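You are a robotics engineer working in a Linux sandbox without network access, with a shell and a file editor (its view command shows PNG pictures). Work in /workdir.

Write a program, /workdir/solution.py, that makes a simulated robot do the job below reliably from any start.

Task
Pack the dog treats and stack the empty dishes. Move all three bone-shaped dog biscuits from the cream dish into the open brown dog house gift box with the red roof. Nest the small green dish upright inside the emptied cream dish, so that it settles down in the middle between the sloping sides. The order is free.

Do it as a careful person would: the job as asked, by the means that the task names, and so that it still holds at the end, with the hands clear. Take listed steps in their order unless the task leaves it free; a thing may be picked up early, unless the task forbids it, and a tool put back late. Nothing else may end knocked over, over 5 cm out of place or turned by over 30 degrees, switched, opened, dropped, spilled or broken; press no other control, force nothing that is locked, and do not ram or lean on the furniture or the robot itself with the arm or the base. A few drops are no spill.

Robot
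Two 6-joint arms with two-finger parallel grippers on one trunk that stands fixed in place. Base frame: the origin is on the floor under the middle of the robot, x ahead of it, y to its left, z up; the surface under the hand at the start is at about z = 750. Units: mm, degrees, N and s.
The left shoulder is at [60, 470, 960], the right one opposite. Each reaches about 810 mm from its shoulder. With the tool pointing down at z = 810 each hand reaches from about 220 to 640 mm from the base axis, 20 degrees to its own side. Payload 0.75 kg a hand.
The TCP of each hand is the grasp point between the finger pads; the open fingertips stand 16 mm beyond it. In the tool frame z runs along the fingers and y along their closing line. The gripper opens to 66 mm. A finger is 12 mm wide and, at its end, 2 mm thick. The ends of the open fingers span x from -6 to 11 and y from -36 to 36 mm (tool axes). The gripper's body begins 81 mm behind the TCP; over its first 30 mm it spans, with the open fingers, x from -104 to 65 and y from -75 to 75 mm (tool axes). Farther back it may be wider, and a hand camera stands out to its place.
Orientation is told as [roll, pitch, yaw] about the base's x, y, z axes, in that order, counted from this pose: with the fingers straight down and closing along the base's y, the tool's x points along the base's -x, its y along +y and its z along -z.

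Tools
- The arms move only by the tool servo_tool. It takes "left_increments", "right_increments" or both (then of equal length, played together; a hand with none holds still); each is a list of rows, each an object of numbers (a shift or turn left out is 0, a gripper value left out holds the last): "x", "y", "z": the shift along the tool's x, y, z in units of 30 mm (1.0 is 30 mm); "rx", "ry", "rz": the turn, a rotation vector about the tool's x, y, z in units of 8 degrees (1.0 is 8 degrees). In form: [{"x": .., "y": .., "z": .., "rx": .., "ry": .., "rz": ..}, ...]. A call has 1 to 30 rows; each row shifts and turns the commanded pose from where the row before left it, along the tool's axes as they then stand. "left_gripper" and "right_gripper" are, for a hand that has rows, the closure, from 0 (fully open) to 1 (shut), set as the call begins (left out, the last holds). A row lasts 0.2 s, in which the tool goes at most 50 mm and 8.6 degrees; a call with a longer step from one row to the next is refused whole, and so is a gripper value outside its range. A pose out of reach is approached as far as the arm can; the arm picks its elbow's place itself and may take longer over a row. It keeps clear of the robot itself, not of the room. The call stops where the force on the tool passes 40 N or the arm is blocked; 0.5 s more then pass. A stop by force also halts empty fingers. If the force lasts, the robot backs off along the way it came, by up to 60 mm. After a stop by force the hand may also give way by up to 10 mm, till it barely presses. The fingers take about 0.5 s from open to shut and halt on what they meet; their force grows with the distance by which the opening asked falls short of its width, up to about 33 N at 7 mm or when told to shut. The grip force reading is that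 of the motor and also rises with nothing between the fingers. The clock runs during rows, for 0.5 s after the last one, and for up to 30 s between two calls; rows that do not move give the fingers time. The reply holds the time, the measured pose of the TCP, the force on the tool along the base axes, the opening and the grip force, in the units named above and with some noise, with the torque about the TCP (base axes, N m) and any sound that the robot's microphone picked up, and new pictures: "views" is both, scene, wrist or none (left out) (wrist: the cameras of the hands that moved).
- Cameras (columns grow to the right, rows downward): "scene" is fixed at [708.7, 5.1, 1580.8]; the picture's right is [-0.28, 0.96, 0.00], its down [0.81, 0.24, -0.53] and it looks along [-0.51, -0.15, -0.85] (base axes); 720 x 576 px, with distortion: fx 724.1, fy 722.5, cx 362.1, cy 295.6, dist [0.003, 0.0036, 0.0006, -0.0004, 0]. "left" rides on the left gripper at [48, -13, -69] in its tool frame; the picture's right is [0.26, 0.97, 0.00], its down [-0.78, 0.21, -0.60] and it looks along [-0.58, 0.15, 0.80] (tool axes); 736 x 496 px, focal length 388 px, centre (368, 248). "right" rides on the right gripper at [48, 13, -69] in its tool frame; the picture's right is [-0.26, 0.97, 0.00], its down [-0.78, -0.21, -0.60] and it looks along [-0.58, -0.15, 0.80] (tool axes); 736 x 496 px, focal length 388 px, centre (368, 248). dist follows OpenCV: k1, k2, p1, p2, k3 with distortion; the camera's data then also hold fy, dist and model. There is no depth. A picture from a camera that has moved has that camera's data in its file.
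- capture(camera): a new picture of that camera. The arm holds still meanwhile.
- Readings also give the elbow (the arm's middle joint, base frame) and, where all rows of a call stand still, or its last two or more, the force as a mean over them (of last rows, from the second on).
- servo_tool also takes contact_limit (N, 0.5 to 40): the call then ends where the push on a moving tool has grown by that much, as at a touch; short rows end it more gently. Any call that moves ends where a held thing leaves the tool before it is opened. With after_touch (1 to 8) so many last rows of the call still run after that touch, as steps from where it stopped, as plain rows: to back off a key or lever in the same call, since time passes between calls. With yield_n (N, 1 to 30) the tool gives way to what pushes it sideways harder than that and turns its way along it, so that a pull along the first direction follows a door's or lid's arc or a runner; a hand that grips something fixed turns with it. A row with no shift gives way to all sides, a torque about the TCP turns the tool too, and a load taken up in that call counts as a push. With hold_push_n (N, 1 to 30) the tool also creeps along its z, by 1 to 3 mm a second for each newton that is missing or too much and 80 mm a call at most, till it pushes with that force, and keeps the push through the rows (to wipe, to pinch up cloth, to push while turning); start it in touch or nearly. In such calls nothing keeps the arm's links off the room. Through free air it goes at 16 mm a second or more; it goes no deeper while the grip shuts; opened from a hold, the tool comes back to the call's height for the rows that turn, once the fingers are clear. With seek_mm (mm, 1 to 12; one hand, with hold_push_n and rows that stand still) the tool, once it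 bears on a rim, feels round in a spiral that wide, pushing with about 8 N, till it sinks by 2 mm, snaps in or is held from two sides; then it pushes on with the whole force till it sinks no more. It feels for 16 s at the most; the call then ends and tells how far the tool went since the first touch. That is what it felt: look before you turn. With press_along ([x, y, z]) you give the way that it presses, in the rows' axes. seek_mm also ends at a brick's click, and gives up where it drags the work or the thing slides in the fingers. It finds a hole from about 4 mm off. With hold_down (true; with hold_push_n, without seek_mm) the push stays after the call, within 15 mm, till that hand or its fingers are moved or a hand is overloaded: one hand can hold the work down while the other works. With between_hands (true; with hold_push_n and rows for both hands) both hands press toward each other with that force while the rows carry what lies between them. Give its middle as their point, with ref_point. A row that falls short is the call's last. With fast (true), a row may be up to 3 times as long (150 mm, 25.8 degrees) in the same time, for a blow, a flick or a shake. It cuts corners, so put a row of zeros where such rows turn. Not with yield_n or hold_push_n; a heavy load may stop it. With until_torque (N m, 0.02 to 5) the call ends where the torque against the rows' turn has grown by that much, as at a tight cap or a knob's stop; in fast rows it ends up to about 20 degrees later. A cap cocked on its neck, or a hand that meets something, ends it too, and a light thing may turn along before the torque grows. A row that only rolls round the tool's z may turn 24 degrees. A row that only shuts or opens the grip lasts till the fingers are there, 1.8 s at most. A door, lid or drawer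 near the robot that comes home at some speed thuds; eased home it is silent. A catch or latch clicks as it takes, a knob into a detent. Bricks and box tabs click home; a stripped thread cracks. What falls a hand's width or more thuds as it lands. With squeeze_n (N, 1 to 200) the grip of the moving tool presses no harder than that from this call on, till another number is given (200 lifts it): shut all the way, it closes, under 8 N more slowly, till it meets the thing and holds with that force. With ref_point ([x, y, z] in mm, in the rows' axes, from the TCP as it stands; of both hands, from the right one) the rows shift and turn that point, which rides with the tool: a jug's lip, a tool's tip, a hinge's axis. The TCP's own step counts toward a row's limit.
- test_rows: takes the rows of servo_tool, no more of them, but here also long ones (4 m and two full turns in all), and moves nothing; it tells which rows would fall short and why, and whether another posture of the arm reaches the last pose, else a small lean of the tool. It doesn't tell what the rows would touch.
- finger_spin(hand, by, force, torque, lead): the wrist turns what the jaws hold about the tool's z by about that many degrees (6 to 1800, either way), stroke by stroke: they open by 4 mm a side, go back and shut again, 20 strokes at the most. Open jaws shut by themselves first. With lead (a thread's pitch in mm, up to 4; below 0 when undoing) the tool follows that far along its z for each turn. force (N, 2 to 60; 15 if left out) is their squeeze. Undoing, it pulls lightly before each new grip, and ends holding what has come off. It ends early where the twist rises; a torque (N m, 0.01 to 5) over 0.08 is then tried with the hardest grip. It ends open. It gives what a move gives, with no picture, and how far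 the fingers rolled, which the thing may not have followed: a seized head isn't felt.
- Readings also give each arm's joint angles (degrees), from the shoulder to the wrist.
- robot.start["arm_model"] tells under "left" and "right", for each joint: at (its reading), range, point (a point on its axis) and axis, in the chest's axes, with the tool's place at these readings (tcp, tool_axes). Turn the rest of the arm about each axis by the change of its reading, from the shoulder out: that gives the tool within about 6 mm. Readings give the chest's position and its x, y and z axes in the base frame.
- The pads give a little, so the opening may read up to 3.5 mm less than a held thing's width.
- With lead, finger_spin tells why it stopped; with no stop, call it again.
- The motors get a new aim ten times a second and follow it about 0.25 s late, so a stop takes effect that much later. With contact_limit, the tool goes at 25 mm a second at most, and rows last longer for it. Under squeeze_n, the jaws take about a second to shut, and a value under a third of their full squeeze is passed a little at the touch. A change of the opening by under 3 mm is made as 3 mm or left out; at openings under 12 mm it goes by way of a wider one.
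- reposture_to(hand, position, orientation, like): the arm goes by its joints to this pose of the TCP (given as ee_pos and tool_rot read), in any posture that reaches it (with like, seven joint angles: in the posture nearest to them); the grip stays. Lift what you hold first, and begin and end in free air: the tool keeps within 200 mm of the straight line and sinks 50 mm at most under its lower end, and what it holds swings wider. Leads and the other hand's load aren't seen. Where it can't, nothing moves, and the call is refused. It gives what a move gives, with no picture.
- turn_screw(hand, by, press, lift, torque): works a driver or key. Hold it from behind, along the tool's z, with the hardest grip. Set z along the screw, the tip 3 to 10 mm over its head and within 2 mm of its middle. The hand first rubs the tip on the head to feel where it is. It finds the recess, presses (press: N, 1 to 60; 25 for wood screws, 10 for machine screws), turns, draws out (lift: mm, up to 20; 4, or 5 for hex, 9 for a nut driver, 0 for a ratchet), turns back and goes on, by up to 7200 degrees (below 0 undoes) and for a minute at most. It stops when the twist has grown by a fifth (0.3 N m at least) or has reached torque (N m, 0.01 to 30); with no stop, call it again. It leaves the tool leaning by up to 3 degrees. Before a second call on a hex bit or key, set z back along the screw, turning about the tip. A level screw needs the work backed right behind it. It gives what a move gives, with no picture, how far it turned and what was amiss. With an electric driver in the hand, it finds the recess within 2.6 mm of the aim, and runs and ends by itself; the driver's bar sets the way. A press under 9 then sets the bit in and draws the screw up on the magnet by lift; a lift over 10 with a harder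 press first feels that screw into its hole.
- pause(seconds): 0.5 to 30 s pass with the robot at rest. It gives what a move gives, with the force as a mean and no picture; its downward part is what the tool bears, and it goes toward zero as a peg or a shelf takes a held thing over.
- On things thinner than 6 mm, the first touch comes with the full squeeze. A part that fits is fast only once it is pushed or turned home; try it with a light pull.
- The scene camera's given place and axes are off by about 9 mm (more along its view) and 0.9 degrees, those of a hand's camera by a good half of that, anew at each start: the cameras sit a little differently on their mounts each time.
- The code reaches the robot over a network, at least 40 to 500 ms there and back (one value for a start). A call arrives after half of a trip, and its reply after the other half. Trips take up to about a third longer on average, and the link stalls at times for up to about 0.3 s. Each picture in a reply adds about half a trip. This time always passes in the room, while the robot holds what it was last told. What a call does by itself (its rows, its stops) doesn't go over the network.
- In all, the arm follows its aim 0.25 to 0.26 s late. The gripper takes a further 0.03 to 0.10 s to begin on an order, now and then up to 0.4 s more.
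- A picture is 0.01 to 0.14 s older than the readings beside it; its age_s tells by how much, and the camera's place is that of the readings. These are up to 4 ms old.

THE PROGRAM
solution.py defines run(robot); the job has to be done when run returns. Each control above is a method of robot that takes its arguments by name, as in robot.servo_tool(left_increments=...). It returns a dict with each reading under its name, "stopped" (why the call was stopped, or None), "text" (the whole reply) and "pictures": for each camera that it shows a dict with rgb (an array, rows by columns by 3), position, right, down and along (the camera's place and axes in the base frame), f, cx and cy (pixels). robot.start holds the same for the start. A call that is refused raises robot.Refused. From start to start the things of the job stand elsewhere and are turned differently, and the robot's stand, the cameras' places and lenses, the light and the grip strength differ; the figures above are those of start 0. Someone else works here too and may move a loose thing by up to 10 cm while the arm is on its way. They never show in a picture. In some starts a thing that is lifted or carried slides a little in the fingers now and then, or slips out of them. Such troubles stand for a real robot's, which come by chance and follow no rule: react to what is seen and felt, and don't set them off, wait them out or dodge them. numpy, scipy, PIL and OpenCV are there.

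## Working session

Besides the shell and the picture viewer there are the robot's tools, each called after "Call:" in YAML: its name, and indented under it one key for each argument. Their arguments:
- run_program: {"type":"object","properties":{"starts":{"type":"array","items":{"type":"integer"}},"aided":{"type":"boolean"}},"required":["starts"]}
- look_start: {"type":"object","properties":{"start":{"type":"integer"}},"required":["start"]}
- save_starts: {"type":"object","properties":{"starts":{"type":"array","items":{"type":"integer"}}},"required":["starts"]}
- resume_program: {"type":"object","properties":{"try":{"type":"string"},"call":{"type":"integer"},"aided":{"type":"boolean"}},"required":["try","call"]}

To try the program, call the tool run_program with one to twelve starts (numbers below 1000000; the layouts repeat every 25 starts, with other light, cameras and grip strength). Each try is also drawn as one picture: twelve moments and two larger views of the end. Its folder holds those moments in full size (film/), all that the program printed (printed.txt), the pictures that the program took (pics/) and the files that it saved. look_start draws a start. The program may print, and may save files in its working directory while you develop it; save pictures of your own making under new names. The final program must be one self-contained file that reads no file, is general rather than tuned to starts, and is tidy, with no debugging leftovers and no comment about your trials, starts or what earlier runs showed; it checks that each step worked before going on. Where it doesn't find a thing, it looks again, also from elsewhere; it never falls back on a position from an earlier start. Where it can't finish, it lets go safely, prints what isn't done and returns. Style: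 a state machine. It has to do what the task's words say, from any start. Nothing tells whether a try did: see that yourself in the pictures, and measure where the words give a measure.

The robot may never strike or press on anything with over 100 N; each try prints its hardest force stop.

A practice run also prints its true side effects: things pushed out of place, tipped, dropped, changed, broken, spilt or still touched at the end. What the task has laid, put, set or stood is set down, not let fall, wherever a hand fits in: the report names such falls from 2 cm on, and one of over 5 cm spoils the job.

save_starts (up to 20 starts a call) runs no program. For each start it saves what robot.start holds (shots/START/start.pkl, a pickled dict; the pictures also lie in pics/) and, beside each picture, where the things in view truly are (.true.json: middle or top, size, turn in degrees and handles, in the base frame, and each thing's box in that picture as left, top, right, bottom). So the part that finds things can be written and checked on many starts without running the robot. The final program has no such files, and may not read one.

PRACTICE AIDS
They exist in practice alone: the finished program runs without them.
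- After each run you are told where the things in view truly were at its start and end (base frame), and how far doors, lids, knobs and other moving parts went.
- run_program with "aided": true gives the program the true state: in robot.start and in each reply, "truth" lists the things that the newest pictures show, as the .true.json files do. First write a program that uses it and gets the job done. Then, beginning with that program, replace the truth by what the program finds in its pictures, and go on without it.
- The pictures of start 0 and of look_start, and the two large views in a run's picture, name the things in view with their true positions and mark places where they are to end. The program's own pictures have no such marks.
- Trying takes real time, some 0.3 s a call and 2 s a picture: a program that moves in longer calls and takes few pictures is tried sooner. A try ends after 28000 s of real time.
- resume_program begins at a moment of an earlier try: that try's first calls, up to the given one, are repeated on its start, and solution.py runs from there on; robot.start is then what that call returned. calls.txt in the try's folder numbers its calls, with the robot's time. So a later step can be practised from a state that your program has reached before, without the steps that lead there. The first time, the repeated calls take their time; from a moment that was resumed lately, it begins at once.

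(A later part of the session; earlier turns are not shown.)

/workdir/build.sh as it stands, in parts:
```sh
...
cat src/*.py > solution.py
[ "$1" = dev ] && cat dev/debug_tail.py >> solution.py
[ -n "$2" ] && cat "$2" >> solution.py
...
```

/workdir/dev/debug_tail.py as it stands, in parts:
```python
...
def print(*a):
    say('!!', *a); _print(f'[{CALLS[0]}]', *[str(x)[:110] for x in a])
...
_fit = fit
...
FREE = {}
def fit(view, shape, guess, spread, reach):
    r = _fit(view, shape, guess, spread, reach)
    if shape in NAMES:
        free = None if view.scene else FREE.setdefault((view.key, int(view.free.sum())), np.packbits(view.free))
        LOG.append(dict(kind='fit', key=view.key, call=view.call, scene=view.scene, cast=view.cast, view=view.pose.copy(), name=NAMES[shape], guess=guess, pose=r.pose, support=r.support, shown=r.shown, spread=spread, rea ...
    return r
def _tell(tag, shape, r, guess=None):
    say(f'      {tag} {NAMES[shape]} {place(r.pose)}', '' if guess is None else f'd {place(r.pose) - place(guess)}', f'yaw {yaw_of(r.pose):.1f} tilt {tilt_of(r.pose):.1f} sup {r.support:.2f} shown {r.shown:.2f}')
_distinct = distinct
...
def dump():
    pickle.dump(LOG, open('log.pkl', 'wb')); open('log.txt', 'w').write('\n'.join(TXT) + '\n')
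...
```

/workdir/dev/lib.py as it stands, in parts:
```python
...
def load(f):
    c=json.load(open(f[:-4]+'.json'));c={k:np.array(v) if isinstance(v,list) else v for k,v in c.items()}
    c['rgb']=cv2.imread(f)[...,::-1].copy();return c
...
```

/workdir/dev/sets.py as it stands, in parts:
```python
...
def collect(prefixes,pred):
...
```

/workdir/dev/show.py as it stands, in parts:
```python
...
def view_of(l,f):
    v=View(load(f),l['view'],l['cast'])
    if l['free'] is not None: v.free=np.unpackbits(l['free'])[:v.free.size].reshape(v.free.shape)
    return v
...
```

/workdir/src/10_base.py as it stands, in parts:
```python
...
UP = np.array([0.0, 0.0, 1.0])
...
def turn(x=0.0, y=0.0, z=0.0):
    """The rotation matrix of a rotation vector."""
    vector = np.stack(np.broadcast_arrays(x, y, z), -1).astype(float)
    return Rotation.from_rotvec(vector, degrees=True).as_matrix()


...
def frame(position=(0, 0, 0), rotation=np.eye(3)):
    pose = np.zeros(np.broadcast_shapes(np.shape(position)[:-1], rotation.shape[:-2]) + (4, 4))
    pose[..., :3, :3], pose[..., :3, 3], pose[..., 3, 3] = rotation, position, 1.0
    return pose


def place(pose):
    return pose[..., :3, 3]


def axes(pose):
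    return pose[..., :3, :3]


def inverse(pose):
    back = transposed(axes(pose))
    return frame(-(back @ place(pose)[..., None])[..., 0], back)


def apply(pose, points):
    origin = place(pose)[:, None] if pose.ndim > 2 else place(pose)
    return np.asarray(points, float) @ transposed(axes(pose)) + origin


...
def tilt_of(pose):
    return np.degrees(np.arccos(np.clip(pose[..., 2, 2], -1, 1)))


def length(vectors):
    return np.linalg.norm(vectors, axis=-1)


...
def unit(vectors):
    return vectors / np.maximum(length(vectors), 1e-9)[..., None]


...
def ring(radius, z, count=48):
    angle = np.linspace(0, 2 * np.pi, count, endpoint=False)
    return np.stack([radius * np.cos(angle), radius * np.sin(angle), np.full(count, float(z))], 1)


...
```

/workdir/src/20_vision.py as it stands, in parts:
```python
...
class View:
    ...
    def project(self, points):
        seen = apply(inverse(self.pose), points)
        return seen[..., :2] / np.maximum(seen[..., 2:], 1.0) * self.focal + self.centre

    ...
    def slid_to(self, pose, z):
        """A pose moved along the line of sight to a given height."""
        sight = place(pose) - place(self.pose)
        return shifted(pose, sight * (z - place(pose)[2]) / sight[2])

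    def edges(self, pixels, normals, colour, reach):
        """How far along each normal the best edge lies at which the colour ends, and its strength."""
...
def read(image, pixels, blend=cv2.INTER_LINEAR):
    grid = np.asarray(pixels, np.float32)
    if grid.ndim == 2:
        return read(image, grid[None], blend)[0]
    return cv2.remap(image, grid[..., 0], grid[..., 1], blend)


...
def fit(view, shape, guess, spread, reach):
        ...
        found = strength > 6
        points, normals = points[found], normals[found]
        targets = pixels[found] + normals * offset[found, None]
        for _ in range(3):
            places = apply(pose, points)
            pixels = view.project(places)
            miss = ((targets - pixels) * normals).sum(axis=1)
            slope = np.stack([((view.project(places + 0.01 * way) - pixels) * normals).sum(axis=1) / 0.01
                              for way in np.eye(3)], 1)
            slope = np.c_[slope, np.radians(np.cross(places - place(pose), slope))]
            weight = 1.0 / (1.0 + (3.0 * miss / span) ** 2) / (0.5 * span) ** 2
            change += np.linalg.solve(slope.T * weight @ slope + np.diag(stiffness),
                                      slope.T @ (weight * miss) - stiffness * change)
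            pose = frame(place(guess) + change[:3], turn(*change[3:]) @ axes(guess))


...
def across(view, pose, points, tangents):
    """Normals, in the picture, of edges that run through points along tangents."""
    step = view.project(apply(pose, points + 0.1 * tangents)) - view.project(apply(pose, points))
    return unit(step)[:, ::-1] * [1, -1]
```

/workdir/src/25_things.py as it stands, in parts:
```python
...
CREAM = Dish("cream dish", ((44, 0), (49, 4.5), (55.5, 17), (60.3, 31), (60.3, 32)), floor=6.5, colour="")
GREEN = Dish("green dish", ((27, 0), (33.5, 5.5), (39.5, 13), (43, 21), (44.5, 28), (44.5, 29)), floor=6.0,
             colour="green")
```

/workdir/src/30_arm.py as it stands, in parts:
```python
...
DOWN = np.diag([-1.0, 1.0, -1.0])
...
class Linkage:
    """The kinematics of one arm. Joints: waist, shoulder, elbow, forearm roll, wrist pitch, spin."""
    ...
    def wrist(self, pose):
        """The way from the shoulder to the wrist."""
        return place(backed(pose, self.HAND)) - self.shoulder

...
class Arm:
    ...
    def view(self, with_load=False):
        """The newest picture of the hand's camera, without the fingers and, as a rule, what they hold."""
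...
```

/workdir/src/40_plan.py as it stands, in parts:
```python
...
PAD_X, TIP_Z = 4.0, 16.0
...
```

```bash
cd /workdir && python3 - <<'E'
from dev.ed import sub
sub(20,'''def fit(view, shape, guess, spread, reach):
    """Move a shape till its outline lies on the picture's edges.

    spread is the doubt in the guess's place and turn (base axes), reach that in its outline.
    The result tells what part of the outline is in view, and what part of that has an edge.
    """
    pose, change = guess, np.zeros(6)
''','''def fit(view, shape, guess, spread, reach, pivot=None):
    """Move a shape till its outline lies on the picture's edges.

    spread is the doubt in the guess, along and about the axes of a pivot, and reach that in its outline.
    The result tells what part of the outline is in view, and what part of that has an edge.
    """
    pose, change, pivot = guess, np.zeros(6), frame(place(guess)) if pivot is None else pivot
''')
sub(20,'''                              for way in np.eye(3)], 1)
            slope = np.c_[slope, np.radians(np.cross(places - place(pose), slope))]
''','''                              for way in axes(pivot).T], 1)
            slope = np.c_[slope, np.radians(np.cross(apply(inverse(pivot), places) - change[:3], slope))]
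''')
sub(20,"            pose = frame(place(guess) + change[:3], turn(*change[3:]) @ axes(guess))","            pose = pivot @ frame(change[:3], turn(*change[3:])) @ inverse(pivot) @ guess")
s=open('dev/debug_tail.py').read()
s=s.replace("def fit(view, shape, guess, spread, reach):\n    r = _fit(view, shape, guess, spread, reach)","def fit(view, shape, guess, spread, reach, pivot=None):\n    r = _fit(view, shape, guess, spread, reach, pivot)")
open('dev/debug_tail.py','w').write(s)
E
cat > dev/t_held.py <<'E'
from dev.show import *
S=pickle.load(open('/tmp/sets.pkl','rb'))
class Rim:
    def __init__(s,near=43.5,far=44.5,col='green'): s.near,s.far,s.col=near,far,col
    def outline(s,view,pose):
        ways=ring(1.0,0.0,140);eye=apply(inverse(pose),place(view.pose))
        far=((ways-0.15*UP)*(eye-ways*44.5-29*UP)).sum(axis=1)<0
        pts=ways*np.where(far,s.far,s.near)[:,None]+29*UP
        n=across(view,pose,pts,np.cross(UP,ways))
        out=view.project(apply(pose,pts+ways))-view.project(apply(pose,pts))
        n*=np.sign((n*out).sum(axis=1,keepdims=True))
        return pts,n,np.where(far,s.col,'')
def nominal(side,lean=22,depth=18):
    return inverse(frame((43.7,0,29),turn(y=lean)@turn(z=90*side)@DOWN)@frame((-PAD_X,0,depth-TIP_Z)))
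def desc(h):
    z=axes(h)[:,2];c=apply(h,29*UP);r=unit(np.cross(z,np.cross((PAD_X,0,-2)-c,z)));rim=c+43.7*r
    return f'x{c[0]:5.1f} y{rim[1]:5.1f} d{16-rim[2]:5.1f} l{np.degrees(np.arctan2(abs(z[1]),-z[2])):5.1f} p{np.degrees(z[0]):5.1f}'
if __name__=='__main__':
  last=None
  for l in S['held']:
    v=view_of(l,l['file']);tool=l['tool'];old=inverse(tool)@l['pose']
    side=[s for s in(1,-1) if place(nominal(s))[1]*place(old)[1]>0][0]
    g=tool@nominal(side);piv=tool@frame((PAD_X,0,-2))
    a=fit(v,Rim(),g,(4,4,4,7,7,7),7,piv);b=fit(v,Rim(),g,(0.4,0.15,4,2,7,0.4),7,piv)
    t=l['truth'].get('bead dish',[(0,0,0,0,0)])[0]
    if l['run']!=last: print(l['run']);last=l['run']
    print(f"{l['call']:3d} dz{place(tool)[2]-t[2]:3.0f} |old d{GREEN.height-apply(inverse(old),(PAD_X,0,16))[2]:5.1f} {l['support']*100:3.0f}|",desc(inverse(tool)@a.pose),f'{a.support*100:3.0f}|',desc(inverse(tool)@b.pose),f'{b.support*100:3.0f} tilt {tilt_of(b.pose):.0f}/{t[4]}')
E
python3 -m dev.t_held
```

```text
010_start0
 51 dz 15 |old d 15.0  98| x  4.4 y -0.3 d 19.5 l 25.7 p  0.5 100| x  4.5 y -0.2 d 18.8 l 25.5 p  0.7 100 tilt 4/6
 52 dz 14 |old d 16.1  93| x  4.3 y -0.3 d 19.3 l 25.8 p  0.5  97| x  4.4 y -0.1 d 18.4 l 25.5 p  0.7  98 tilt 3/4
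 53 dz 13 |old d 18.2  93| x  4.3 y -0.2 d 19.5 l 26.0 p  0.3 100| x  4.4 y -0.1 d 18.7 l 25.7 p  0.6 100 tilt 1/2
 70 dz 17 |old d 15.5  73| x  2.5 y  0.1 d 18.8 l 26.5 p  0.4  96| x  2.4 y  0.1 d 17.8 l 26.1 p  0.6  99 tilt 5/7
 71 dz 14 |old d 17.0  85| x  2.4 y  0.2 d 19.7 l 27.1 p  0.4 100| x  3.4 y  0.0 d 14.8 l 25.0 p  2.2  80 tilt 2/3
 87 dz 16 |old d 13.7  78| x  2.4 y  0.1 d 19.3 l 26.5 p -0.4  98| x  3.5 y  0.0 d 15.1 l 24.8 p  1.3  84 tilt 3/6
 88 dz 14 |old d 15.3  82| x  2.2 y  0.2 d 19.1 l 26.7 p -0.3 100| x  3.5 y -0.0 d 16.2 l 25.4 p  1.3  78 tilt 3/3
105 dz 16 |old d 16.3  78| x  2.2 y  0.6 d 18.8 l 28.2 p  0.7  99| x  3.0 y  0.0 d 14.6 l 26.1 p  2.2  78 tilt 4/8
106 dz 13 |old d 18.0  79| x  4.4 y  1.0 d 20.5 l 20.1 p -0.6  47| x  1.9 y  0.2 d 17.9 l 20.6 p  4.1  39 tilt 7/3
121 dz 17 |old d 18.1  85| x  3.1 y  0.4 d 19.6 l 24.1 p  0.6  98| x  3.1 y -0.0 d 18.7 l 23.9 p  0.7  98 tilt 6/5
122 dz 17 |old d 19.6  86| x  3.0 y  0.4 d 19.5 l 24.2 p  0.6  96| x  3.1 y -0.0 d 18.8 l 24.0 p  0.7  95 tilt 6/5
123 dz 13 |old d 18.7  65| x  3.0 y  1.0 d 21.2 l 24.9 p  0.8  79| x  3.0 y  0.0 d 19.2 l 24.4 p  1.1  82 tilt 1/1
010_start3
 53 dz 14 |old d 18.5  82| x  6.4 y  1.2 d 19.7 l 21.8 p  0.4  88| x  5.5 y  0.0 d 14.4 l 19.8 p -0.7  63 tilt 0/2
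 54 dz 14 |old d 18.8  86| x  6.5 y  1.1 d 20.0 l 22.1 p  0.4  86| x  6.0 y  0.2 d 15.7 l 20.7 p -0.9  68 tilt 1/1
 55 dz 12 |old d 16.3  61| x  6.4 y  1.3 d 19.1 l 21.6 p  0.1  97| x  5.7 y  0.2 d 15.8 l 20.6 p -0.3  65 tilt 2/1
 69 dz 15 |old d 17.0  86| x  1.9 y  1.4 d 17.4 l 20.7 p -2.1  91| x  3.0 y  0.0 d 19.1 l 21.9 p  1.9  44 tilt 4/2
 70 dz 15 |old d 17.2  90| x  1.9 y  1.4 d 17.5 l 20.8 p -1.8  94| x  2.9 y  0.1 d 18.6 l 21.9 p  1.3  52 tilt 4/3
 71 dz 13 |old d 16.2  66| x  1.8 y  0.7 d 16.1 l 20.5 p -1.4  96| x  2.7 y  0.0 d 17.9 l 21.5 p  1.9  61 tilt 3/1
 72 dz 14 |old d 16.4  70| x  1.8 y  0.7 d 16.1 l 20.4 p -1.5  96| x  2.7 y -0.0 d 16.6 l 20.9 p  1.5  61 tilt 2/1
011_start100
 49 dz 14 |old d 16.7  91| x  2.0 y -0.4 d 16.9 l 22.7 p -1.9  94| x  2.9 y -0.0 d 18.7 l 23.9 p -1.5  80 tilt 2/3
 50 dz 13 |old d 16.3  79| x  1.5 y -0.6 d 16.6 l 22.1 p -1.1  96| x  3.2 y -0.2 d 18.4 l 23.4 p  0.1  83 tilt 2/0
 51 dz 15 |old d 18.1  74| x  1.0 y -1.1 d 17.2 l 22.1 p -1.9  95| x  3.3 y -0.1 d 18.6 l 23.6 p  0.1  78 tilt 3/1
011_start106
 54 dz 15 |old d 15.1  81| x  5.2 y -0.1 d 19.7 l 25.0 p  0.3  89| x  5.2 y -0.0 d 19.5 l 24.9 p  0.1  87 tilt 3/2
 55 dz 15 |old d 17.8  80| x  5.8 y  0.3 d 18.9 l 22.9 p  2.0  93| x  4.8 y -0.0 d 16.2 l 21.7 p  1.3  74 tilt 1/3
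 56 dz 13 |old d 15.5  71| x  6.3 y  0.5 d 17.8 l 21.0 p  1.9  92| x  5.4 y -0.0 d 14.7 l 19.7 p  1.0  83 tilt 4/4
011_start109
 60 dz 14 |old d 17.5  92| x  5.5 y -0.7 d 19.3 l 23.7 p  0.3  95| x  4.6 y -0.2 d 13.7 l 21.6 p  1.4  87 tilt 1/1
 61 dz 14 |old d 17.2  87| x  5.5 y -0.6 d 19.1 l 23.8 p  0.3  94| x  4.6 y -0.1 d 13.5 l 21.7 p  1.3  88 tilt 1/1
 62 dz 14 |old d 18.0  82| x  5.5 y -0.6 d 19.2 l 23.9 p  0.3  95| x  4.8 y -0.2 d 14.7 l 22.3 p  1.1  85 tilt 2/1
011_start111
 52 dz 14 |old d 16.8  93| x  4.4 y -1.3 d 17.3 l 20.2 p  0.6  99| x  4.0 y -0.0 d 18.0 l 21.3 p  0.5  88 tilt 2/1
 53 dz 16 |old d 16.8  94| x  4.2 y -1.3 d 17.2 l 20.4 p  0.7  99| x  4.7 y -0.1 d 15.9 l 20.6 p  1.8  71 tilt 1/2
 54 dz 17 |old d 16.7  95| x  4.2 y -1.2 d 16.8 l 20.2 p  0.9 100| x  4.7 y -0.1 d 15.5 l 20.4 p  1.9  78 tilt 2/0
 55 dz 16 |old d 16.5 100| x  4.2 y -1.2 d 16.8 l 20.3 p  0.8 100| x  3.7 y  0.0 d 16.4 l 20.9 p  0.8  95 tilt 1/1
011_start115
 51 dz 14 |old d 16.7  81| x  3.8 y -1.0 d 17.7 l 21.1 p -1.0  87| x  3.7 y -0.1 d 16.3 l 20.9 p -0.5  77 tilt 2/2
 52 dz 14 |old d 17.5  86| x  3.6 y -0.3 d 16.4 l 21.0 p -0.7  85| x  3.7 y -0.1 d 16.3 l 21.1 p -0.6  83 tilt 1/2
 53 dz 13 |old d 17.7  79| x  3.8 y -0.9 d 18.0 l 21.6 p -1.3  95| x  3.7 y -0.1 d 16.3 l 21.2 p -1.1  80 tilt 1/3
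011_start122
 60 dz 13 |old d 16.8  95| x  6.1 y  1.5 d 17.7 l 20.2 p -0.2  93| x  4.8 y  0.1 d 16.9 l 20.7 p -0.8  67 tilt 2/2
 61 dz 13 |old d 16.7  94| x  6.0 y  1.5 d 17.3 l 20.0 p -0.2  93| x  5.2 y  0.1 d 17.0 l 20.8 p -0.4  69 tilt 1/1
 62 dz 14 |old d 16.4  98| x  6.0 y  1.5 d 17.7 l 20.2 p -0.2  98| x  4.9 y  0.1 d 16.4 l 20.5 p -0.4  68 tilt 1/2
 63 dz 14 |old d 16.4  97| x  6.0 y  1.5 d 17.4 l 20.1 p -0.1  97| x  4.7 y  0.0 d 16.4 l 20.5 p -0.6  68 tilt 0/1
012_start101
 56 dz 15 |old d 15.3  85| x  4.3 y -0.8 d 18.1 l 26.1 p -0.0  93| x  4.4 y -0.1 d 19.8 l 26.5 p -0.1  93 tilt 4/4
 57 dz 14 |old d 15.8  87| x  4.2 y -0.9 d 18.1 l 26.1 p  0.1  94| x  4.4 y -0.1 d 20.1 l 26.6 p -0.0  94 tilt 3/3
 58 dz 14 |old d 15.6  65| x  4.3 y -0.6 d 15.5 l 23.3 p  0.1  93| x  4.4 y -0.0 d 16.7 l 23.5 p  0.0  92 tilt 2/2
 59 dz 15 |old d 15.1  68| x  4.4 y -0.5 d 15.8 l 23.4 p  0.2  91| x  4.5 y -0.0 d 16.8 l 23.6 p  0.0  91 tilt 1/0
012_start102
 58 dz 16 |old d 13.3  74| x  2.9 y -0.7 d 19.9 l 27.2 p -1.3  84| x  3.1 y -0.0 d 21.6 l 27.6 p -1.1  84 tilt 5/4
 59 dz 16 |old d 16.5  82| x  2.9 y -0.3 d 20.9 l 27.7 p -1.3  79| x  3.3 y -0.0 d 17.9 l 26.2 p -0.9  76 tilt 2/3
 60 dz 15 |old d 18.1  59| x  3.0 y  0.3 d 20.8 l 27.3 p -1.6  91| x  3.0 y -0.0 d 20.3 l 27.3 p -1.4  91 tilt 0/2
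 61 dz 14 |old d 17.3  64| x  3.0 y  0.3 d 20.8 l 27.4 p -1.5  91| x  3.0 y -0.0 d 20.4 l 27.3 p -1.3  91 tilt 1/3
 73 dz 15 |old d 16.6  60| x  4.4 y  2.0 d 16.0 l 20.4 p -1.3  95| x  3.8 y  0.0 d 11.0 l 19.0 p -0.6  90 tilt 2/1
 74 dz 12 |old d  4.0  66| x  4.4 y  1.8 d 15.6 l 20.5 p -1.2  93| x  4.1 y  0.1 d 11.6 l 19.5 p -1.0  94 tilt 7/7
 75 dz 16 |old d -4.6  72| x  4.3 y  1.9 d 15.9 l 20.6 p -1.2  94| x  4.1 y  0.1 d 11.5 l 19.5 p -1.2  94 tilt 4/6
 76 dz 17 |old d -6.3  75| x  4.3 y  1.9 d 15.7 l 20.6 p -1.3  95| x  4.1 y  0.1 d 11.4 l 19.6 p -1.3  95 tilt 6/8
012_start104
 51 dz 14 |old d 19.6  84| x  5.4 y  0.5 d 21.0 l 24.4 p  0.8  92| x  5.4 y  0.2 d 20.3 l 24.3 p  0.8  84 tilt 3/2
 52 dz 14 |old d 19.1  88| x  5.4 y  0.6 d 20.4 l 24.3 p  0.4  93| x  5.3 y  0.2 d 20.5 l 24.5 p  0.5  87 tilt 1/1
 53 dz 14 |old d 18.0  82| x  5.3 y  0.6 d 20.2 l 24.2 p  0.4  96| x  4.8 y -0.0 d 17.2 l 23.1 p  0.2  78 tilt 2/2
 54 dz 13 |old d 17.9  81| x  5.3 y  0.6 d 20.1 l 24.2 p  0.3  97| x  4.7 y  0.0 d 17.2 l 23.1 p  0.1  78 tilt 2/2
012_start105
 58 dz 14 |old d 16.7  78| x  2.5 y  0.9 d 18.6 l 21.0 p -0.3  91| x  2.5 y  0.1 d 17.3 l 20.8 p  0.1  85 tilt 1/2
 59 dz 13 |old d 17.3  89| x  2.3 y  0.8 d 18.4 l 21.3 p -0.7  89| x  2.4 y  0.1 d 17.4 l 21.2 p -0.0  74 tilt 0/2
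 60 dz 11 |old d 14.1  64| x  2.3 y  0.5 d 16.5 l 20.6 p -0.7  93| x  3.2 y -0.0 d 15.5 l 20.3 p  1.1  66 tilt 2/2
 61 dz 11 |old d  1.7  80| x  2.7 y  1.4 d 15.4 l 19.6 p -0.2  91| x  3.2 y -0.0 d 15.6 l 20.4 p  1.1  67 tilt 3/4
 62 dz 13 |old d  0.5  81| x  2.7 y  1.4 d 15.4 l 19.6 p -0.2  91| x  3.3 y  0.1 d 18.4 l 21.7 p  1.8  65 tilt 4/5
 74 dz 19 |old d  9.8  52| x  3.5 y  3.2 d 17.0 l 21.7 p -3.4  88| x  3.6 y  0.2 d 10.2 l 19.9 p -3.1  84 tilt 3/3
 75 dz 18 |old d  7.3  60| x  3.5 y  0.4 d 10.2 l 20.1 p -3.3  93| x  3.6 y  0.2 d 10.4 l 20.3 p -2.9  86 tilt 0/1
 76 dz 18 |old d -4.3  78| x  3.5 y  0.5 d 10.1 l 20.1 p -3.4  94| x  3.6 y  0.1 d 10.5 l 20.4 p -2.8  84 tilt 3/4
 77 dz 20 |old d -6.3  77| x  3.5 y  0.4 d 10.2 l 20.2 p -3.3  93| x  3.6 y  0.1 d 10.4 l 20.5 p -2.8  84 tilt 6/6
 89 dz 33 |old d  4.6  55| x -1.2 y  6.3 d 12.8 l 20.1 p -6.5  80| x  3.4 y -0.0 d 13.6 l 24.2 p  1.4  43 tilt 6/0
103 dz 14 |old d  9.4  70| x  5.9 y  1.7 d 17.6 l 19.9 p  1.3  92| x  5.5 y  0.0 d 11.8 l 17.8 p  1.3  83 tilt 1/1
104 dz 13 |old d  4.1  82| x  5.9 y  1.6 d 17.4 l 20.0 p  1.3  95| x  5.5 y  0.0 d 11.7 l 18.0 p  1.2  81 tilt 3/3
117 dz 25 |old d  2.3  61| x  5.8 y  2.6 d 14.3 l 22.8 p -3.8  54| x  5.3 y -0.0 d 12.8 l 23.4 p -3.5  51 tilt 7/2
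138 dz 14 |old d 17.9  72| x  5.4 y  1.0 d 19.2 l 21.3 p  0.8  89| x  5.3 y  0.1 d 16.7 l 20.5 p  0.6  76 tilt 1/1
139 dz 14 |old d 17.7  72| x  5.4 y  1.0 d 19.2 l 21.3 p  0.8  90| x  5.4 y  0.1 d 17.0 l 20.7 p  0.8  76 tilt 1/1
140 dz 11 |old d 15.3  56| x  5.7 y  0.6 d 15.6 l 19.5 p -0.2  86| x  5.7 y  0.1 d 14.4 l 19.2 p -0.1  81 tilt 3/3
012_start110
 63 dz 17 |old d 16.7  80| x  2.2 y -0.5 d 21.1 l 27.7 p  0.5  82| x  2.5 y -0.0 d 18.9 l 26.3 p  0.8  83 tilt 5/4
 64 dz 14 |old d 14.8  83| x  2.0 y -1.2 d 18.1 l 27.1 p -0.7  96| x  2.1 y -0.0 d 21.3 l 27.7 p  0.3  89 tilt 3/1
 65 dz 12 |old d 12.2  63| x  2.0 y -0.7 d 19.7 l 27.4 p -0.1  96| x  2.1 y -0.0 d 21.3 l 27.8 p  0.2  93 tilt 1/1
012_start112
 51 dz 11 |old d 17.8  78| x  5.9 y  0.6 d 17.5 l 20.7 p  2.0  91| x  5.0 y  0.0 d 13.6 l 19.0 p  0.6  75 tilt 4/2
 52 dz 12 |old d 18.2  76| x  6.0 y  0.7 d 17.8 l 20.8 p  2.0  87| x  5.0 y  0.0 d 13.5 l 19.1 p  0.5  72 tilt 4/2
 53 dz 15 |old d 15.2  74| x  5.4 y  1.2 d 14.8 l 20.5 p -0.2  93| x  5.4 y  0.1 d 11.5 l 19.5 p -0.2  94 tilt 3/4
 54 dz 15 |old d 14.9  73| x  5.3 y  1.8 d 16.0 l 20.8 p -0.4  91| x  5.4 y  0.1 d 11.4 l 19.5 p -0.3  93 tilt 2/3
012_start113
 57 dz 17 |old d 19.3  82| x  3.2 y -0.4 d 20.9 l 27.4 p  0.4  89| x  3.3 y -0.1 d 21.7 l 27.5 p  0.3  85 tilt 7/4
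 58 dz 14 |old d 19.7  86| x  2.8 y  0.6 d 19.0 l 24.0 p -0.2  97| x  2.8 y  0.1 d 18.1 l 23.8 p  0.1  97 tilt 1/2
 59 dz 14 |old d 13.8  61| x  2.8 y  0.5 d 19.1 l 24.1 p  0.1  96| x  2.8 y  0.0 d 18.4 l 24.0 p  0.3  95 tilt 2/3
012_start114
 56 dz 12 |old d 17.8  85| x  6.4 y  1.2 d 19.6 l 21.7 p  1.4  91| x  5.4 y  0.0 d 15.0 l 20.0 p  0.6  66 tilt 3/1
 57 dz 12 |old d 18.2  90| x  6.5 y  1.1 d 19.7 l 22.0 p  1.5  93| x  5.5 y -0.1 d 14.8 l 20.1 p  0.5  63 tilt 2/1
 58 dz 12 |old d 17.1  57| x  6.5 y  1.1 d 19.7 l 22.1 p  1.5  90| x  5.5 y -0.1 d 15.2 l 20.3 p  0.9  70 tilt 2/1
012_start116
 57 dz 13 |old d 15.7  67| x  6.0 y  0.7 d 16.3 l 20.0 p  1.7  82| x  6.0 y -0.0 d 14.3 l 19.3 p  1.7  84 tilt 2/2
 58 dz 13 |old d 14.7  70| x  6.0 y  0.5 d 15.8 l 19.9 p  1.7  87| x  6.0 y -0.0 d 14.3 l 19.5 p  1.6  91 tilt 1/2
 59 dz 11 |old d  7.2  75| x  6.7 y -0.1 d 11.2 l 17.8 p  2.5  82| x  5.6 y  0.1 d 14.3 l 19.4 p  1.1  75 tilt 1/2
 60 dz 11 |old d  2.6  82| x  5.9 y  1.8 d 17.5 l 20.1 p  1.3  74| x  5.4 y  0.1 d 13.4 l 18.9 p  0.9  65 tilt 4/3
 61 dz 13 |old d  2.4  80| x  5.8 y  1.6 d 18.8 l 20.9 p  1.4  86| x  5.5 y  0.1 d 13.9 l 19.2 p  1.0  75 tilt 5/4
 74 dz 26 |old d -0.1  52| x  6.1 y  5.0 d 13.2 l 21.4 p -4.3  49| x  5.3 y  0.0 d 10.6 l 22.8 p -3.5  47 tilt 7/2
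 89 dz 15 |old d 14.4  73| x  2.5 y -0.4 d 18.8 l 24.5 p -0.4  94| x  3.0 y -0.0 d 19.5 l 25.0 p -0.1  94 tilt 3/3
 90 dz 17 |old d 14.6  86| x  2.5 y -0.3 d 18.5 l 24.6 p -0.4  94| x  3.7 y  0.0 d 15.2 l 23.5 p  1.4  77 tilt 1/2
 91 dz 17 |old d 14.3  86| x  2.5 y -0.3 d 18.7 l 24.8 p -0.5  94| x  3.6 y  0.0 d 15.1 l 23.5 p  1.3  83 tilt 2/2
012_start118
 53 dz 15 |old d 16.9  85| x  3.1 y -1.1 d 21.2 l 24.8 p -0.4  95| x  3.1 y -0.0 d 19.0 l 24.4 p -0.2  94 tilt 3/2
 54 dz 13 |old d 19.7  88| x  3.2 y -1.1 d 21.2 l 25.1 p -0.6  92| x  3.1 y -0.0 d 19.0 l 24.6 p -0.5  93 tilt 2/1
 55 dz  7 |old d 19.5  88| x  3.1 y -0.7 d 20.7 l 25.2 p -0.5  95| x  3.1 y -0.0 d 19.3 l 24.9 p -0.4  95 tilt 1/4
 56 dz  8 |old d 19.5  88| x  3.1 y -0.8 d 21.0 l 25.3 p -0.5  94| x  3.1 y -0.0 d 19.3 l 24.9 p -0.4  97 tilt 1/4
012_start119
 55 dz 14 |old d 18.8  88| x  5.3 y -0.4 d 14.4 l 19.7 p  3.5  83| x  5.2 y -0.1 d 12.8 l 19.1 p  3.1  83 tilt 2/2
 56 dz 14 |old d 18.7  88| x  5.2 y -0.4 d 14.3 l 19.8 p  3.5  83| x  5.2 y -0.1 d 13.2 l 19.5 p  3.2  83 tilt 2/2
 57 dz 12 |old d 18.5  83| x  5.2 y -0.4 d 14.1 l 19.9 p  3.3  82| x  5.1 y -0.1 d 12.9 l 19.6 p  3.0  83 tilt 3/3
```

```bash
cd /workdir && cat > dev/t_rim.py <<'E'
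from dev.show import *
from dev.sets import collect
import copy,os
S=pickle.load(open('/tmp/sets.pkl','rb'))
if 'over' not in S:
    S['over']=[l for l in collect(['011','012'],lambda l:l['name']=='GREEN' and l['spread'][0]==15) if l['support']>.5]
    S['overc']=[l for l in collect(['011','012'],lambda l:l['name']=='CREAM' and l['spread'][0]==15) if l['support']>.5]
    pickle.dump(S,open('/tmp/sets.pkl','wb'))
class RimDish(Dish):
    def outline(s,view,pose):
        ways=ring(1.0,0.0,140);eye=apply(inverse(pose),place(view.pose))
        far=((ways-0.25*UP)*(eye-ways*s.radius-s.height*UP)).sum(axis=1)<0
        pts=ways*np.where(far,s.radius,s.radius-s.inset)[:,None]+s.height*UP
        n=across(view,pose,pts,np.cross(UP,ways))
        return pts,n,np.where(far,s.colour,'')
def rim(d,inset):
    r=copy.copy(d);r.__class__=RimDish;r.inset=inset;return r
if __name__=='__main__':
  for key,D in (('near',GREEN),('over',GREEN),('overc',CREAM),('cream',CREAM)):
    out=[]
    for l in S[key]:
        v=view_of(l,l['file']);r=[]
        for sh in (D,rim(D,1.0),rim(D,0.0)):
            a=fit(v,sh,l['guess'],l['spread'],7);r.append([a.support,tilt_of(a.pose),place(a.pose)[2],*place(v.slid_to(a.pose,place(l['pose'])[2]))[:2]])
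        out.append(r)
    out=np.array(out);print(key,len(out))
    for k,n in enumerate(('hull','rim1','rim0')):
        d=length(out[:,k,3:]-out[:,0,3:])
        print('  ',n,'sup pct',np.percentile(out[:,k,0]*100,[0,5,20,50]),'tilt',np.percentile(out[:,k,1],[50,90,100]),'dz',np.percentile(out[:,k,2]-out[:,0,2],[0,10,50,90,100]),'dxy',np.percentile(d,[50,90,100]))
E
python3 -m dev.t_rim
```

```text
near 59
   hull sup pct [ 0.   9.8 66.6 79.4] tilt [1.7 3.7 6.6] dz [0. 0. 0. 0. 0.] dxy [0. 0. 0.]
   rim1 sup pct [ 1.8  3.4 20.5 28.2] tilt [1.1 4.8 6.3] dz [-6.4 -2.1 -0.   3.   6.1] dxy [2.  4.9 7.8]
   rim0 sup pct [ 1.1  2.9 17.8 27.8] tilt [1.2 3.9 5.6] dz [-5.4 -2.8  0.1  2.7  6.1] dxy [1.9 4.7 8.9]
over 53
   hull sup pct [72.5 76.5 90.8 96.7] tilt [1.3 2.5 4.1] dz [0. 0. 0. 0. 0.] dxy [0. 0. 0.]
   rim1 sup pct [ 0.   0.   0.  13.8] tilt [0.1 0.6 9.5] dz [-13.6  -9.2  -0.    4.8  10.5] dxy [1.6 2.7 6.5]
   rim0 sup pct [ 0.   0.   0.  18.6] tilt [ 0.1  0.7 10.6] dz [-13.2 -10.8   0.3   4.8  10.6] dxy [1.  2.1 7.5]
overc 120
   hull sup pct [74.9 84.2 90.7 94. ] tilt [1.3 2.1 2.6] dz [0. 0. 0. 0. 0.] dxy [0. 0. 0.]
   rim1 sup pct [70.6 86.2 91.1 94.1] tilt [1.3 2.  2.9] dz [-5.9 -1.8 -0.3  0.2  2.6] dxy [0.1 0.5 2. ]
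   rim0 sup pct [70.6 87.6 91.6 94.1] tilt [1.3 2.  2.9] dz [-5.9 -2.1 -0.2  0.4  3.4] dxy [0.1 0.8 2. ]
cream 46
   hull sup pct [21.4 43.1 74.3 98.3] tilt [0.1 0.3 0.5] dz [0. 0. 0. 0. 0.] dxy [0. 0. 0.]
   rim1 sup pct [18.3 39.4 70.  83.8] tilt [0.1 0.3 0.4] dz [-5.7 -2.2 -0.6  1.2  4.8] dxy [2.1 4.5 6.2]
   rim0 sup pct [18.3 39.7 88.  96.6] tilt [0.1 0.3 0.7] dz [-5.6 -1.1 -0.2  2.5  4.3] dxy [0.6 3.4 4.9]
```

```bash
cd /workdir && sed -i 's/np.cross(UP,ways))/np.cross(ways,UP))/' dev/t_rim.py && python3 -m dev.t_rim; cat dev/t_scene.py
```

```text
near 59
   hull sup pct [ 0.   9.8 66.6 79.4] tilt [1.7 3.7 6.6] dz [0. 0. 0. 0. 0.] dxy [0. 0. 0.]
   rim1 sup pct [ 1.4 12.5 81.4 87.3] tilt [1.2 2.3 4.1] dz [-3.9 -1.3 -0.1  0.7  5.1] dxy [0.7 2.5 3.8]
   rim0 sup pct [ 1.  12.  78.2 86.4] tilt [1.3 2.6 4.6] dz [-3.4 -1.5 -0.   0.6  5.2] dxy [0.5 2.5 4.6]
over 53
   hull sup pct [72.5 76.5 90.8 96.7] tilt [1.3 2.5 4.1] dz [0. 0. 0. 0. 0.] dxy [0. 0. 0.]
   rim1 sup pct [62.1 66.8 86.3 93.1] tilt [1.2 2.  4.2] dz [-7.8 -5.5 -0.2  1.7  7.2] dxy [0.3 1.2 2.7]
   rim0 sup pct [44.2 72.9 90.  95.5] tilt [1.  2.3 3.4] dz [-9.7 -5.3 -0.2  1.9  7.7] dxy [0.2 1.1 2.1]
overc 120
   hull sup pct [74.9 84.2 90.7 94. ] tilt [1.3 2.1 2.6] dz [0. 0. 0. 0. 0.] dxy [0. 0. 0.]
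   rim1 sup pct [70.6 86.2 91.1 94.1] tilt [1.3 2.  2.9] dz [-5.9 -1.8 -0.3  0.2  2.6] dxy [0.1 0.5 2. ]
   rim0 sup pct [70.6 87.6 91.6 94.1] tilt [1.3 2.  2.9] dz [-5.9 -2.1 -0.2  0.4  3.4] dxy [0.1 0.8 2. ]
cream 46
   hull sup pct [21.4 43.1 74.3 98.3] tilt [0.1 0.3 0.5] dz [0. 0. 0. 0. 0.] dxy [0. 0. 0.]
   rim1 sup pct [18.3 39.4 70.  83.8] tilt [0.1 0.3 0.4] dz [-5.7 -2.2 -0.6  1.2  4.8] dxy [2.1 4.5 6.2]
   rim0 sup pct [18.3 39.7 88.  96.6] tilt [0.1 0.3 0.7] dz [-5.6 -1.1 -0.2  2.5  4.3] dxy [0.6 3.4 4.9]
from dev.lib import *
for s in range(40):
    c=pickle.load(open(f'shots/{s}/start.pkl','rb'))['pictures']['scene'];T=truth(s);t0=time.time()
    v=View(c,camera_pose(c),colour_cast(c));out=f'{s:2d}'
    for n,sh in(('box',BOX),('cream',CREAM),('green',GREEN)):
        r=find(v,sh,(450,-30,750),450,(15,15,12,.7,.7,15))
        if not r: out+=f' | {n} NONE';continue
        a=r[0];out+=f' | {n} {apart(a.pose,T[n]):4.1f} '+(f'{wrap(yaw_of(a.pose)-yaw_of(T[n])):4.1f} ' if n=='box' else '')+f'{a.support:.2f} {a.shown:.2f}'
        o=[x.support for x in r if apart(x.pose,a.pose)>10 or (n=='box' and abs(wrap(yaw_of(x.pose)-yaw_of(a.pose)))>5)]
        if o: out+=f' alt{max(o):.2f}'
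    r=find(v,BISCUIT,(450,-30,750),450,(5,5,3,.5,.5,15))
    out+=' | '+' '.join(f'{min(apart(a.pose,b) for b in T["bis"]):.0f}/{a.support:.2f}' for a in r)
    print(out,f'{time.time()-t0:.1f}s')
```

```bash
cd /workdir && cat > dev/t_force.py <<'E'
from dev.lib import *
lk=Linkage((0,0,0));rows=[]
for pre in sys.argv[1:]:
  for run in sorted(glob.glob(f'runs/{pre}*')):
    M=[l for l in pickle.load(open(run+'/log.pkl','rb')) if l['kind']=='move']
    for h in('right','left'):
        m=[l for l in M if l['hand']==h]
        if len(m)<10: continue
        l=max(m,key=lambda l:np.linalg.norm(l['F']));P=lk.pose(l['q']);st=length(lk.wrist(P))
        print(run[5:],h[0],f"F {np.linalg.norm(l['F']):.0f} stretch {st:.0f} lean {180-tilt_of(P):.0f} call {l['call']}",l['q'].round(),'maxstretch',round(max(length(lk.wrist(lk.pose(x['q']))) for x in m)))
        rows+=[(length(lk.wrist(lk.pose(x['q']))),np.linalg.norm(x['F'])) for x in m]
rows=np.array(rows)
for a in range(480,600,15):
    k=rows[(rows[:,0]>=a)&(rows[:,0]<a+15),1]
    if len(k): print(a,len(k),np.percentile(k,[50,90,100]))
E
python3 -m dev.t_force 011 012 | sort -k4 -n -r | head -40
```

```text
012_start118 l F 35 stretch 579 lean 24 call 50 [-65.  60.  46.  12.  52.  64.] maxstretch 584
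012_start105 r F 34 stretch 579 lean 20 call 62 [ 71.  56.  45. -18.  87.  10.] maxstretch 586
585 5 [28.  31.2 31.4]
012_start117 r F 31 stretch 571 lean 28 call 16 [ 45.  53.  51.   8.  49. -83.] maxstretch 571
011_start106 r F 31 stretch 589 lean 46 call 41 [  38.   61.   39.  -31.   42. -119.] maxstretch 589
011_start100 r F 31 stretch 586 lean 2 call 17 [66. 50. 41.  2. 89. 61.] maxstretch 586
570 34 [27.4 30.8 35.4]
012_start113 r F 30 stretch 581 lean 39 call 31 [ 51.  60.  44. -30.  46.  84.] maxstretch 581
012_start112 r F 30 stretch 577 lean 19 call 58 [ 70.  55.  47. -11.  94.  48.] maxstretch 577
012_start110 r F 30 stretch 584 lean 39 call 15 [ 48.  58.  43.  -3.  40. 110.] maxstretch 584
012_start104 r F 30 stretch 565 lean 27 call 58 [ 76.  54.  54. -28.  71.  -2.] maxstretch 568
012_start101 r F 30 stretch 563 lean 14 call 16 [ 38.  44.  55.  -5.  68. -27.] maxstretch 567
011_start122 l F 30 stretch 554 lean 24 call 44 [-34.  43.  59.  -2.  55.  32.] maxstretch 568
011_start111 l F 30 stretch 560 lean 11 call 28 [-52.  44.  56.  -1.  69.   0.] maxstretch 570
011_start109 l F 30 stretch 579 lean 37 call 16 [-43.  56.  45.  24.  48.  43.] maxstretch 587
012_start119 l F 29 stretch 559 lean 22 call 53 [-64.  55.  57. -11.  48. 116.] maxstretch 565
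012_start114 r F 29 stretch 566 lean 28 call 17 [ 38.  52.  53.   4.  47. 103.] maxstretch 569
012_start102 r F 29 stretch 564 lean 24 call 30 [47. 51. 54. -8. 52. 98.] maxstretch 566
555 243 [22.7 28.  31.5]
012_start116 r F 28 stretch 578 lean 18 call 61 [ 70.  55.  46. -16.  88.   8.] maxstretch 587
012_start105 l F 28 stretch 560 lean 15 call 20 [-40.  43.  56.  -2.  65. -22.] maxstretch 568
540 150 [21.4 26.6 30.8]
012_start116 l F 26 stretch 541 lean 14 call 30 [-40.  39.  65.  -1.  63.   3.] maxstretch 567
012_start110 l F 25 stretch 557 lean 22 call 46 [-39.  43.  58.  -4.  57.  27.] maxstretch 567
012_start104 l F 25 stretch 534 lean 32 call 40 [-31.  39.  68. -22.  48. -93.] maxstretch 562
011_start109 r F 25 stretch 552 lean 21 call 62 [55. 51. 60. 23. 67. -5.] maxstretch 578
525 134 [16.9 24.5 28.3]
011_start115 l F 24 stretch 536 lean 21 call 52 [-65.  48.  67.  17.  50.  47.] maxstretch 573
011_start111 r F 22 stretch 532 lean 17 call 45 [ 71.  30.  69.   3.  64. 105.] maxstretch 543
510 108 [ 9.  23.  27.2]
480 42 [ 8.7 19.2 21.3]
495 54 [ 8.6 21.  25.3]
```

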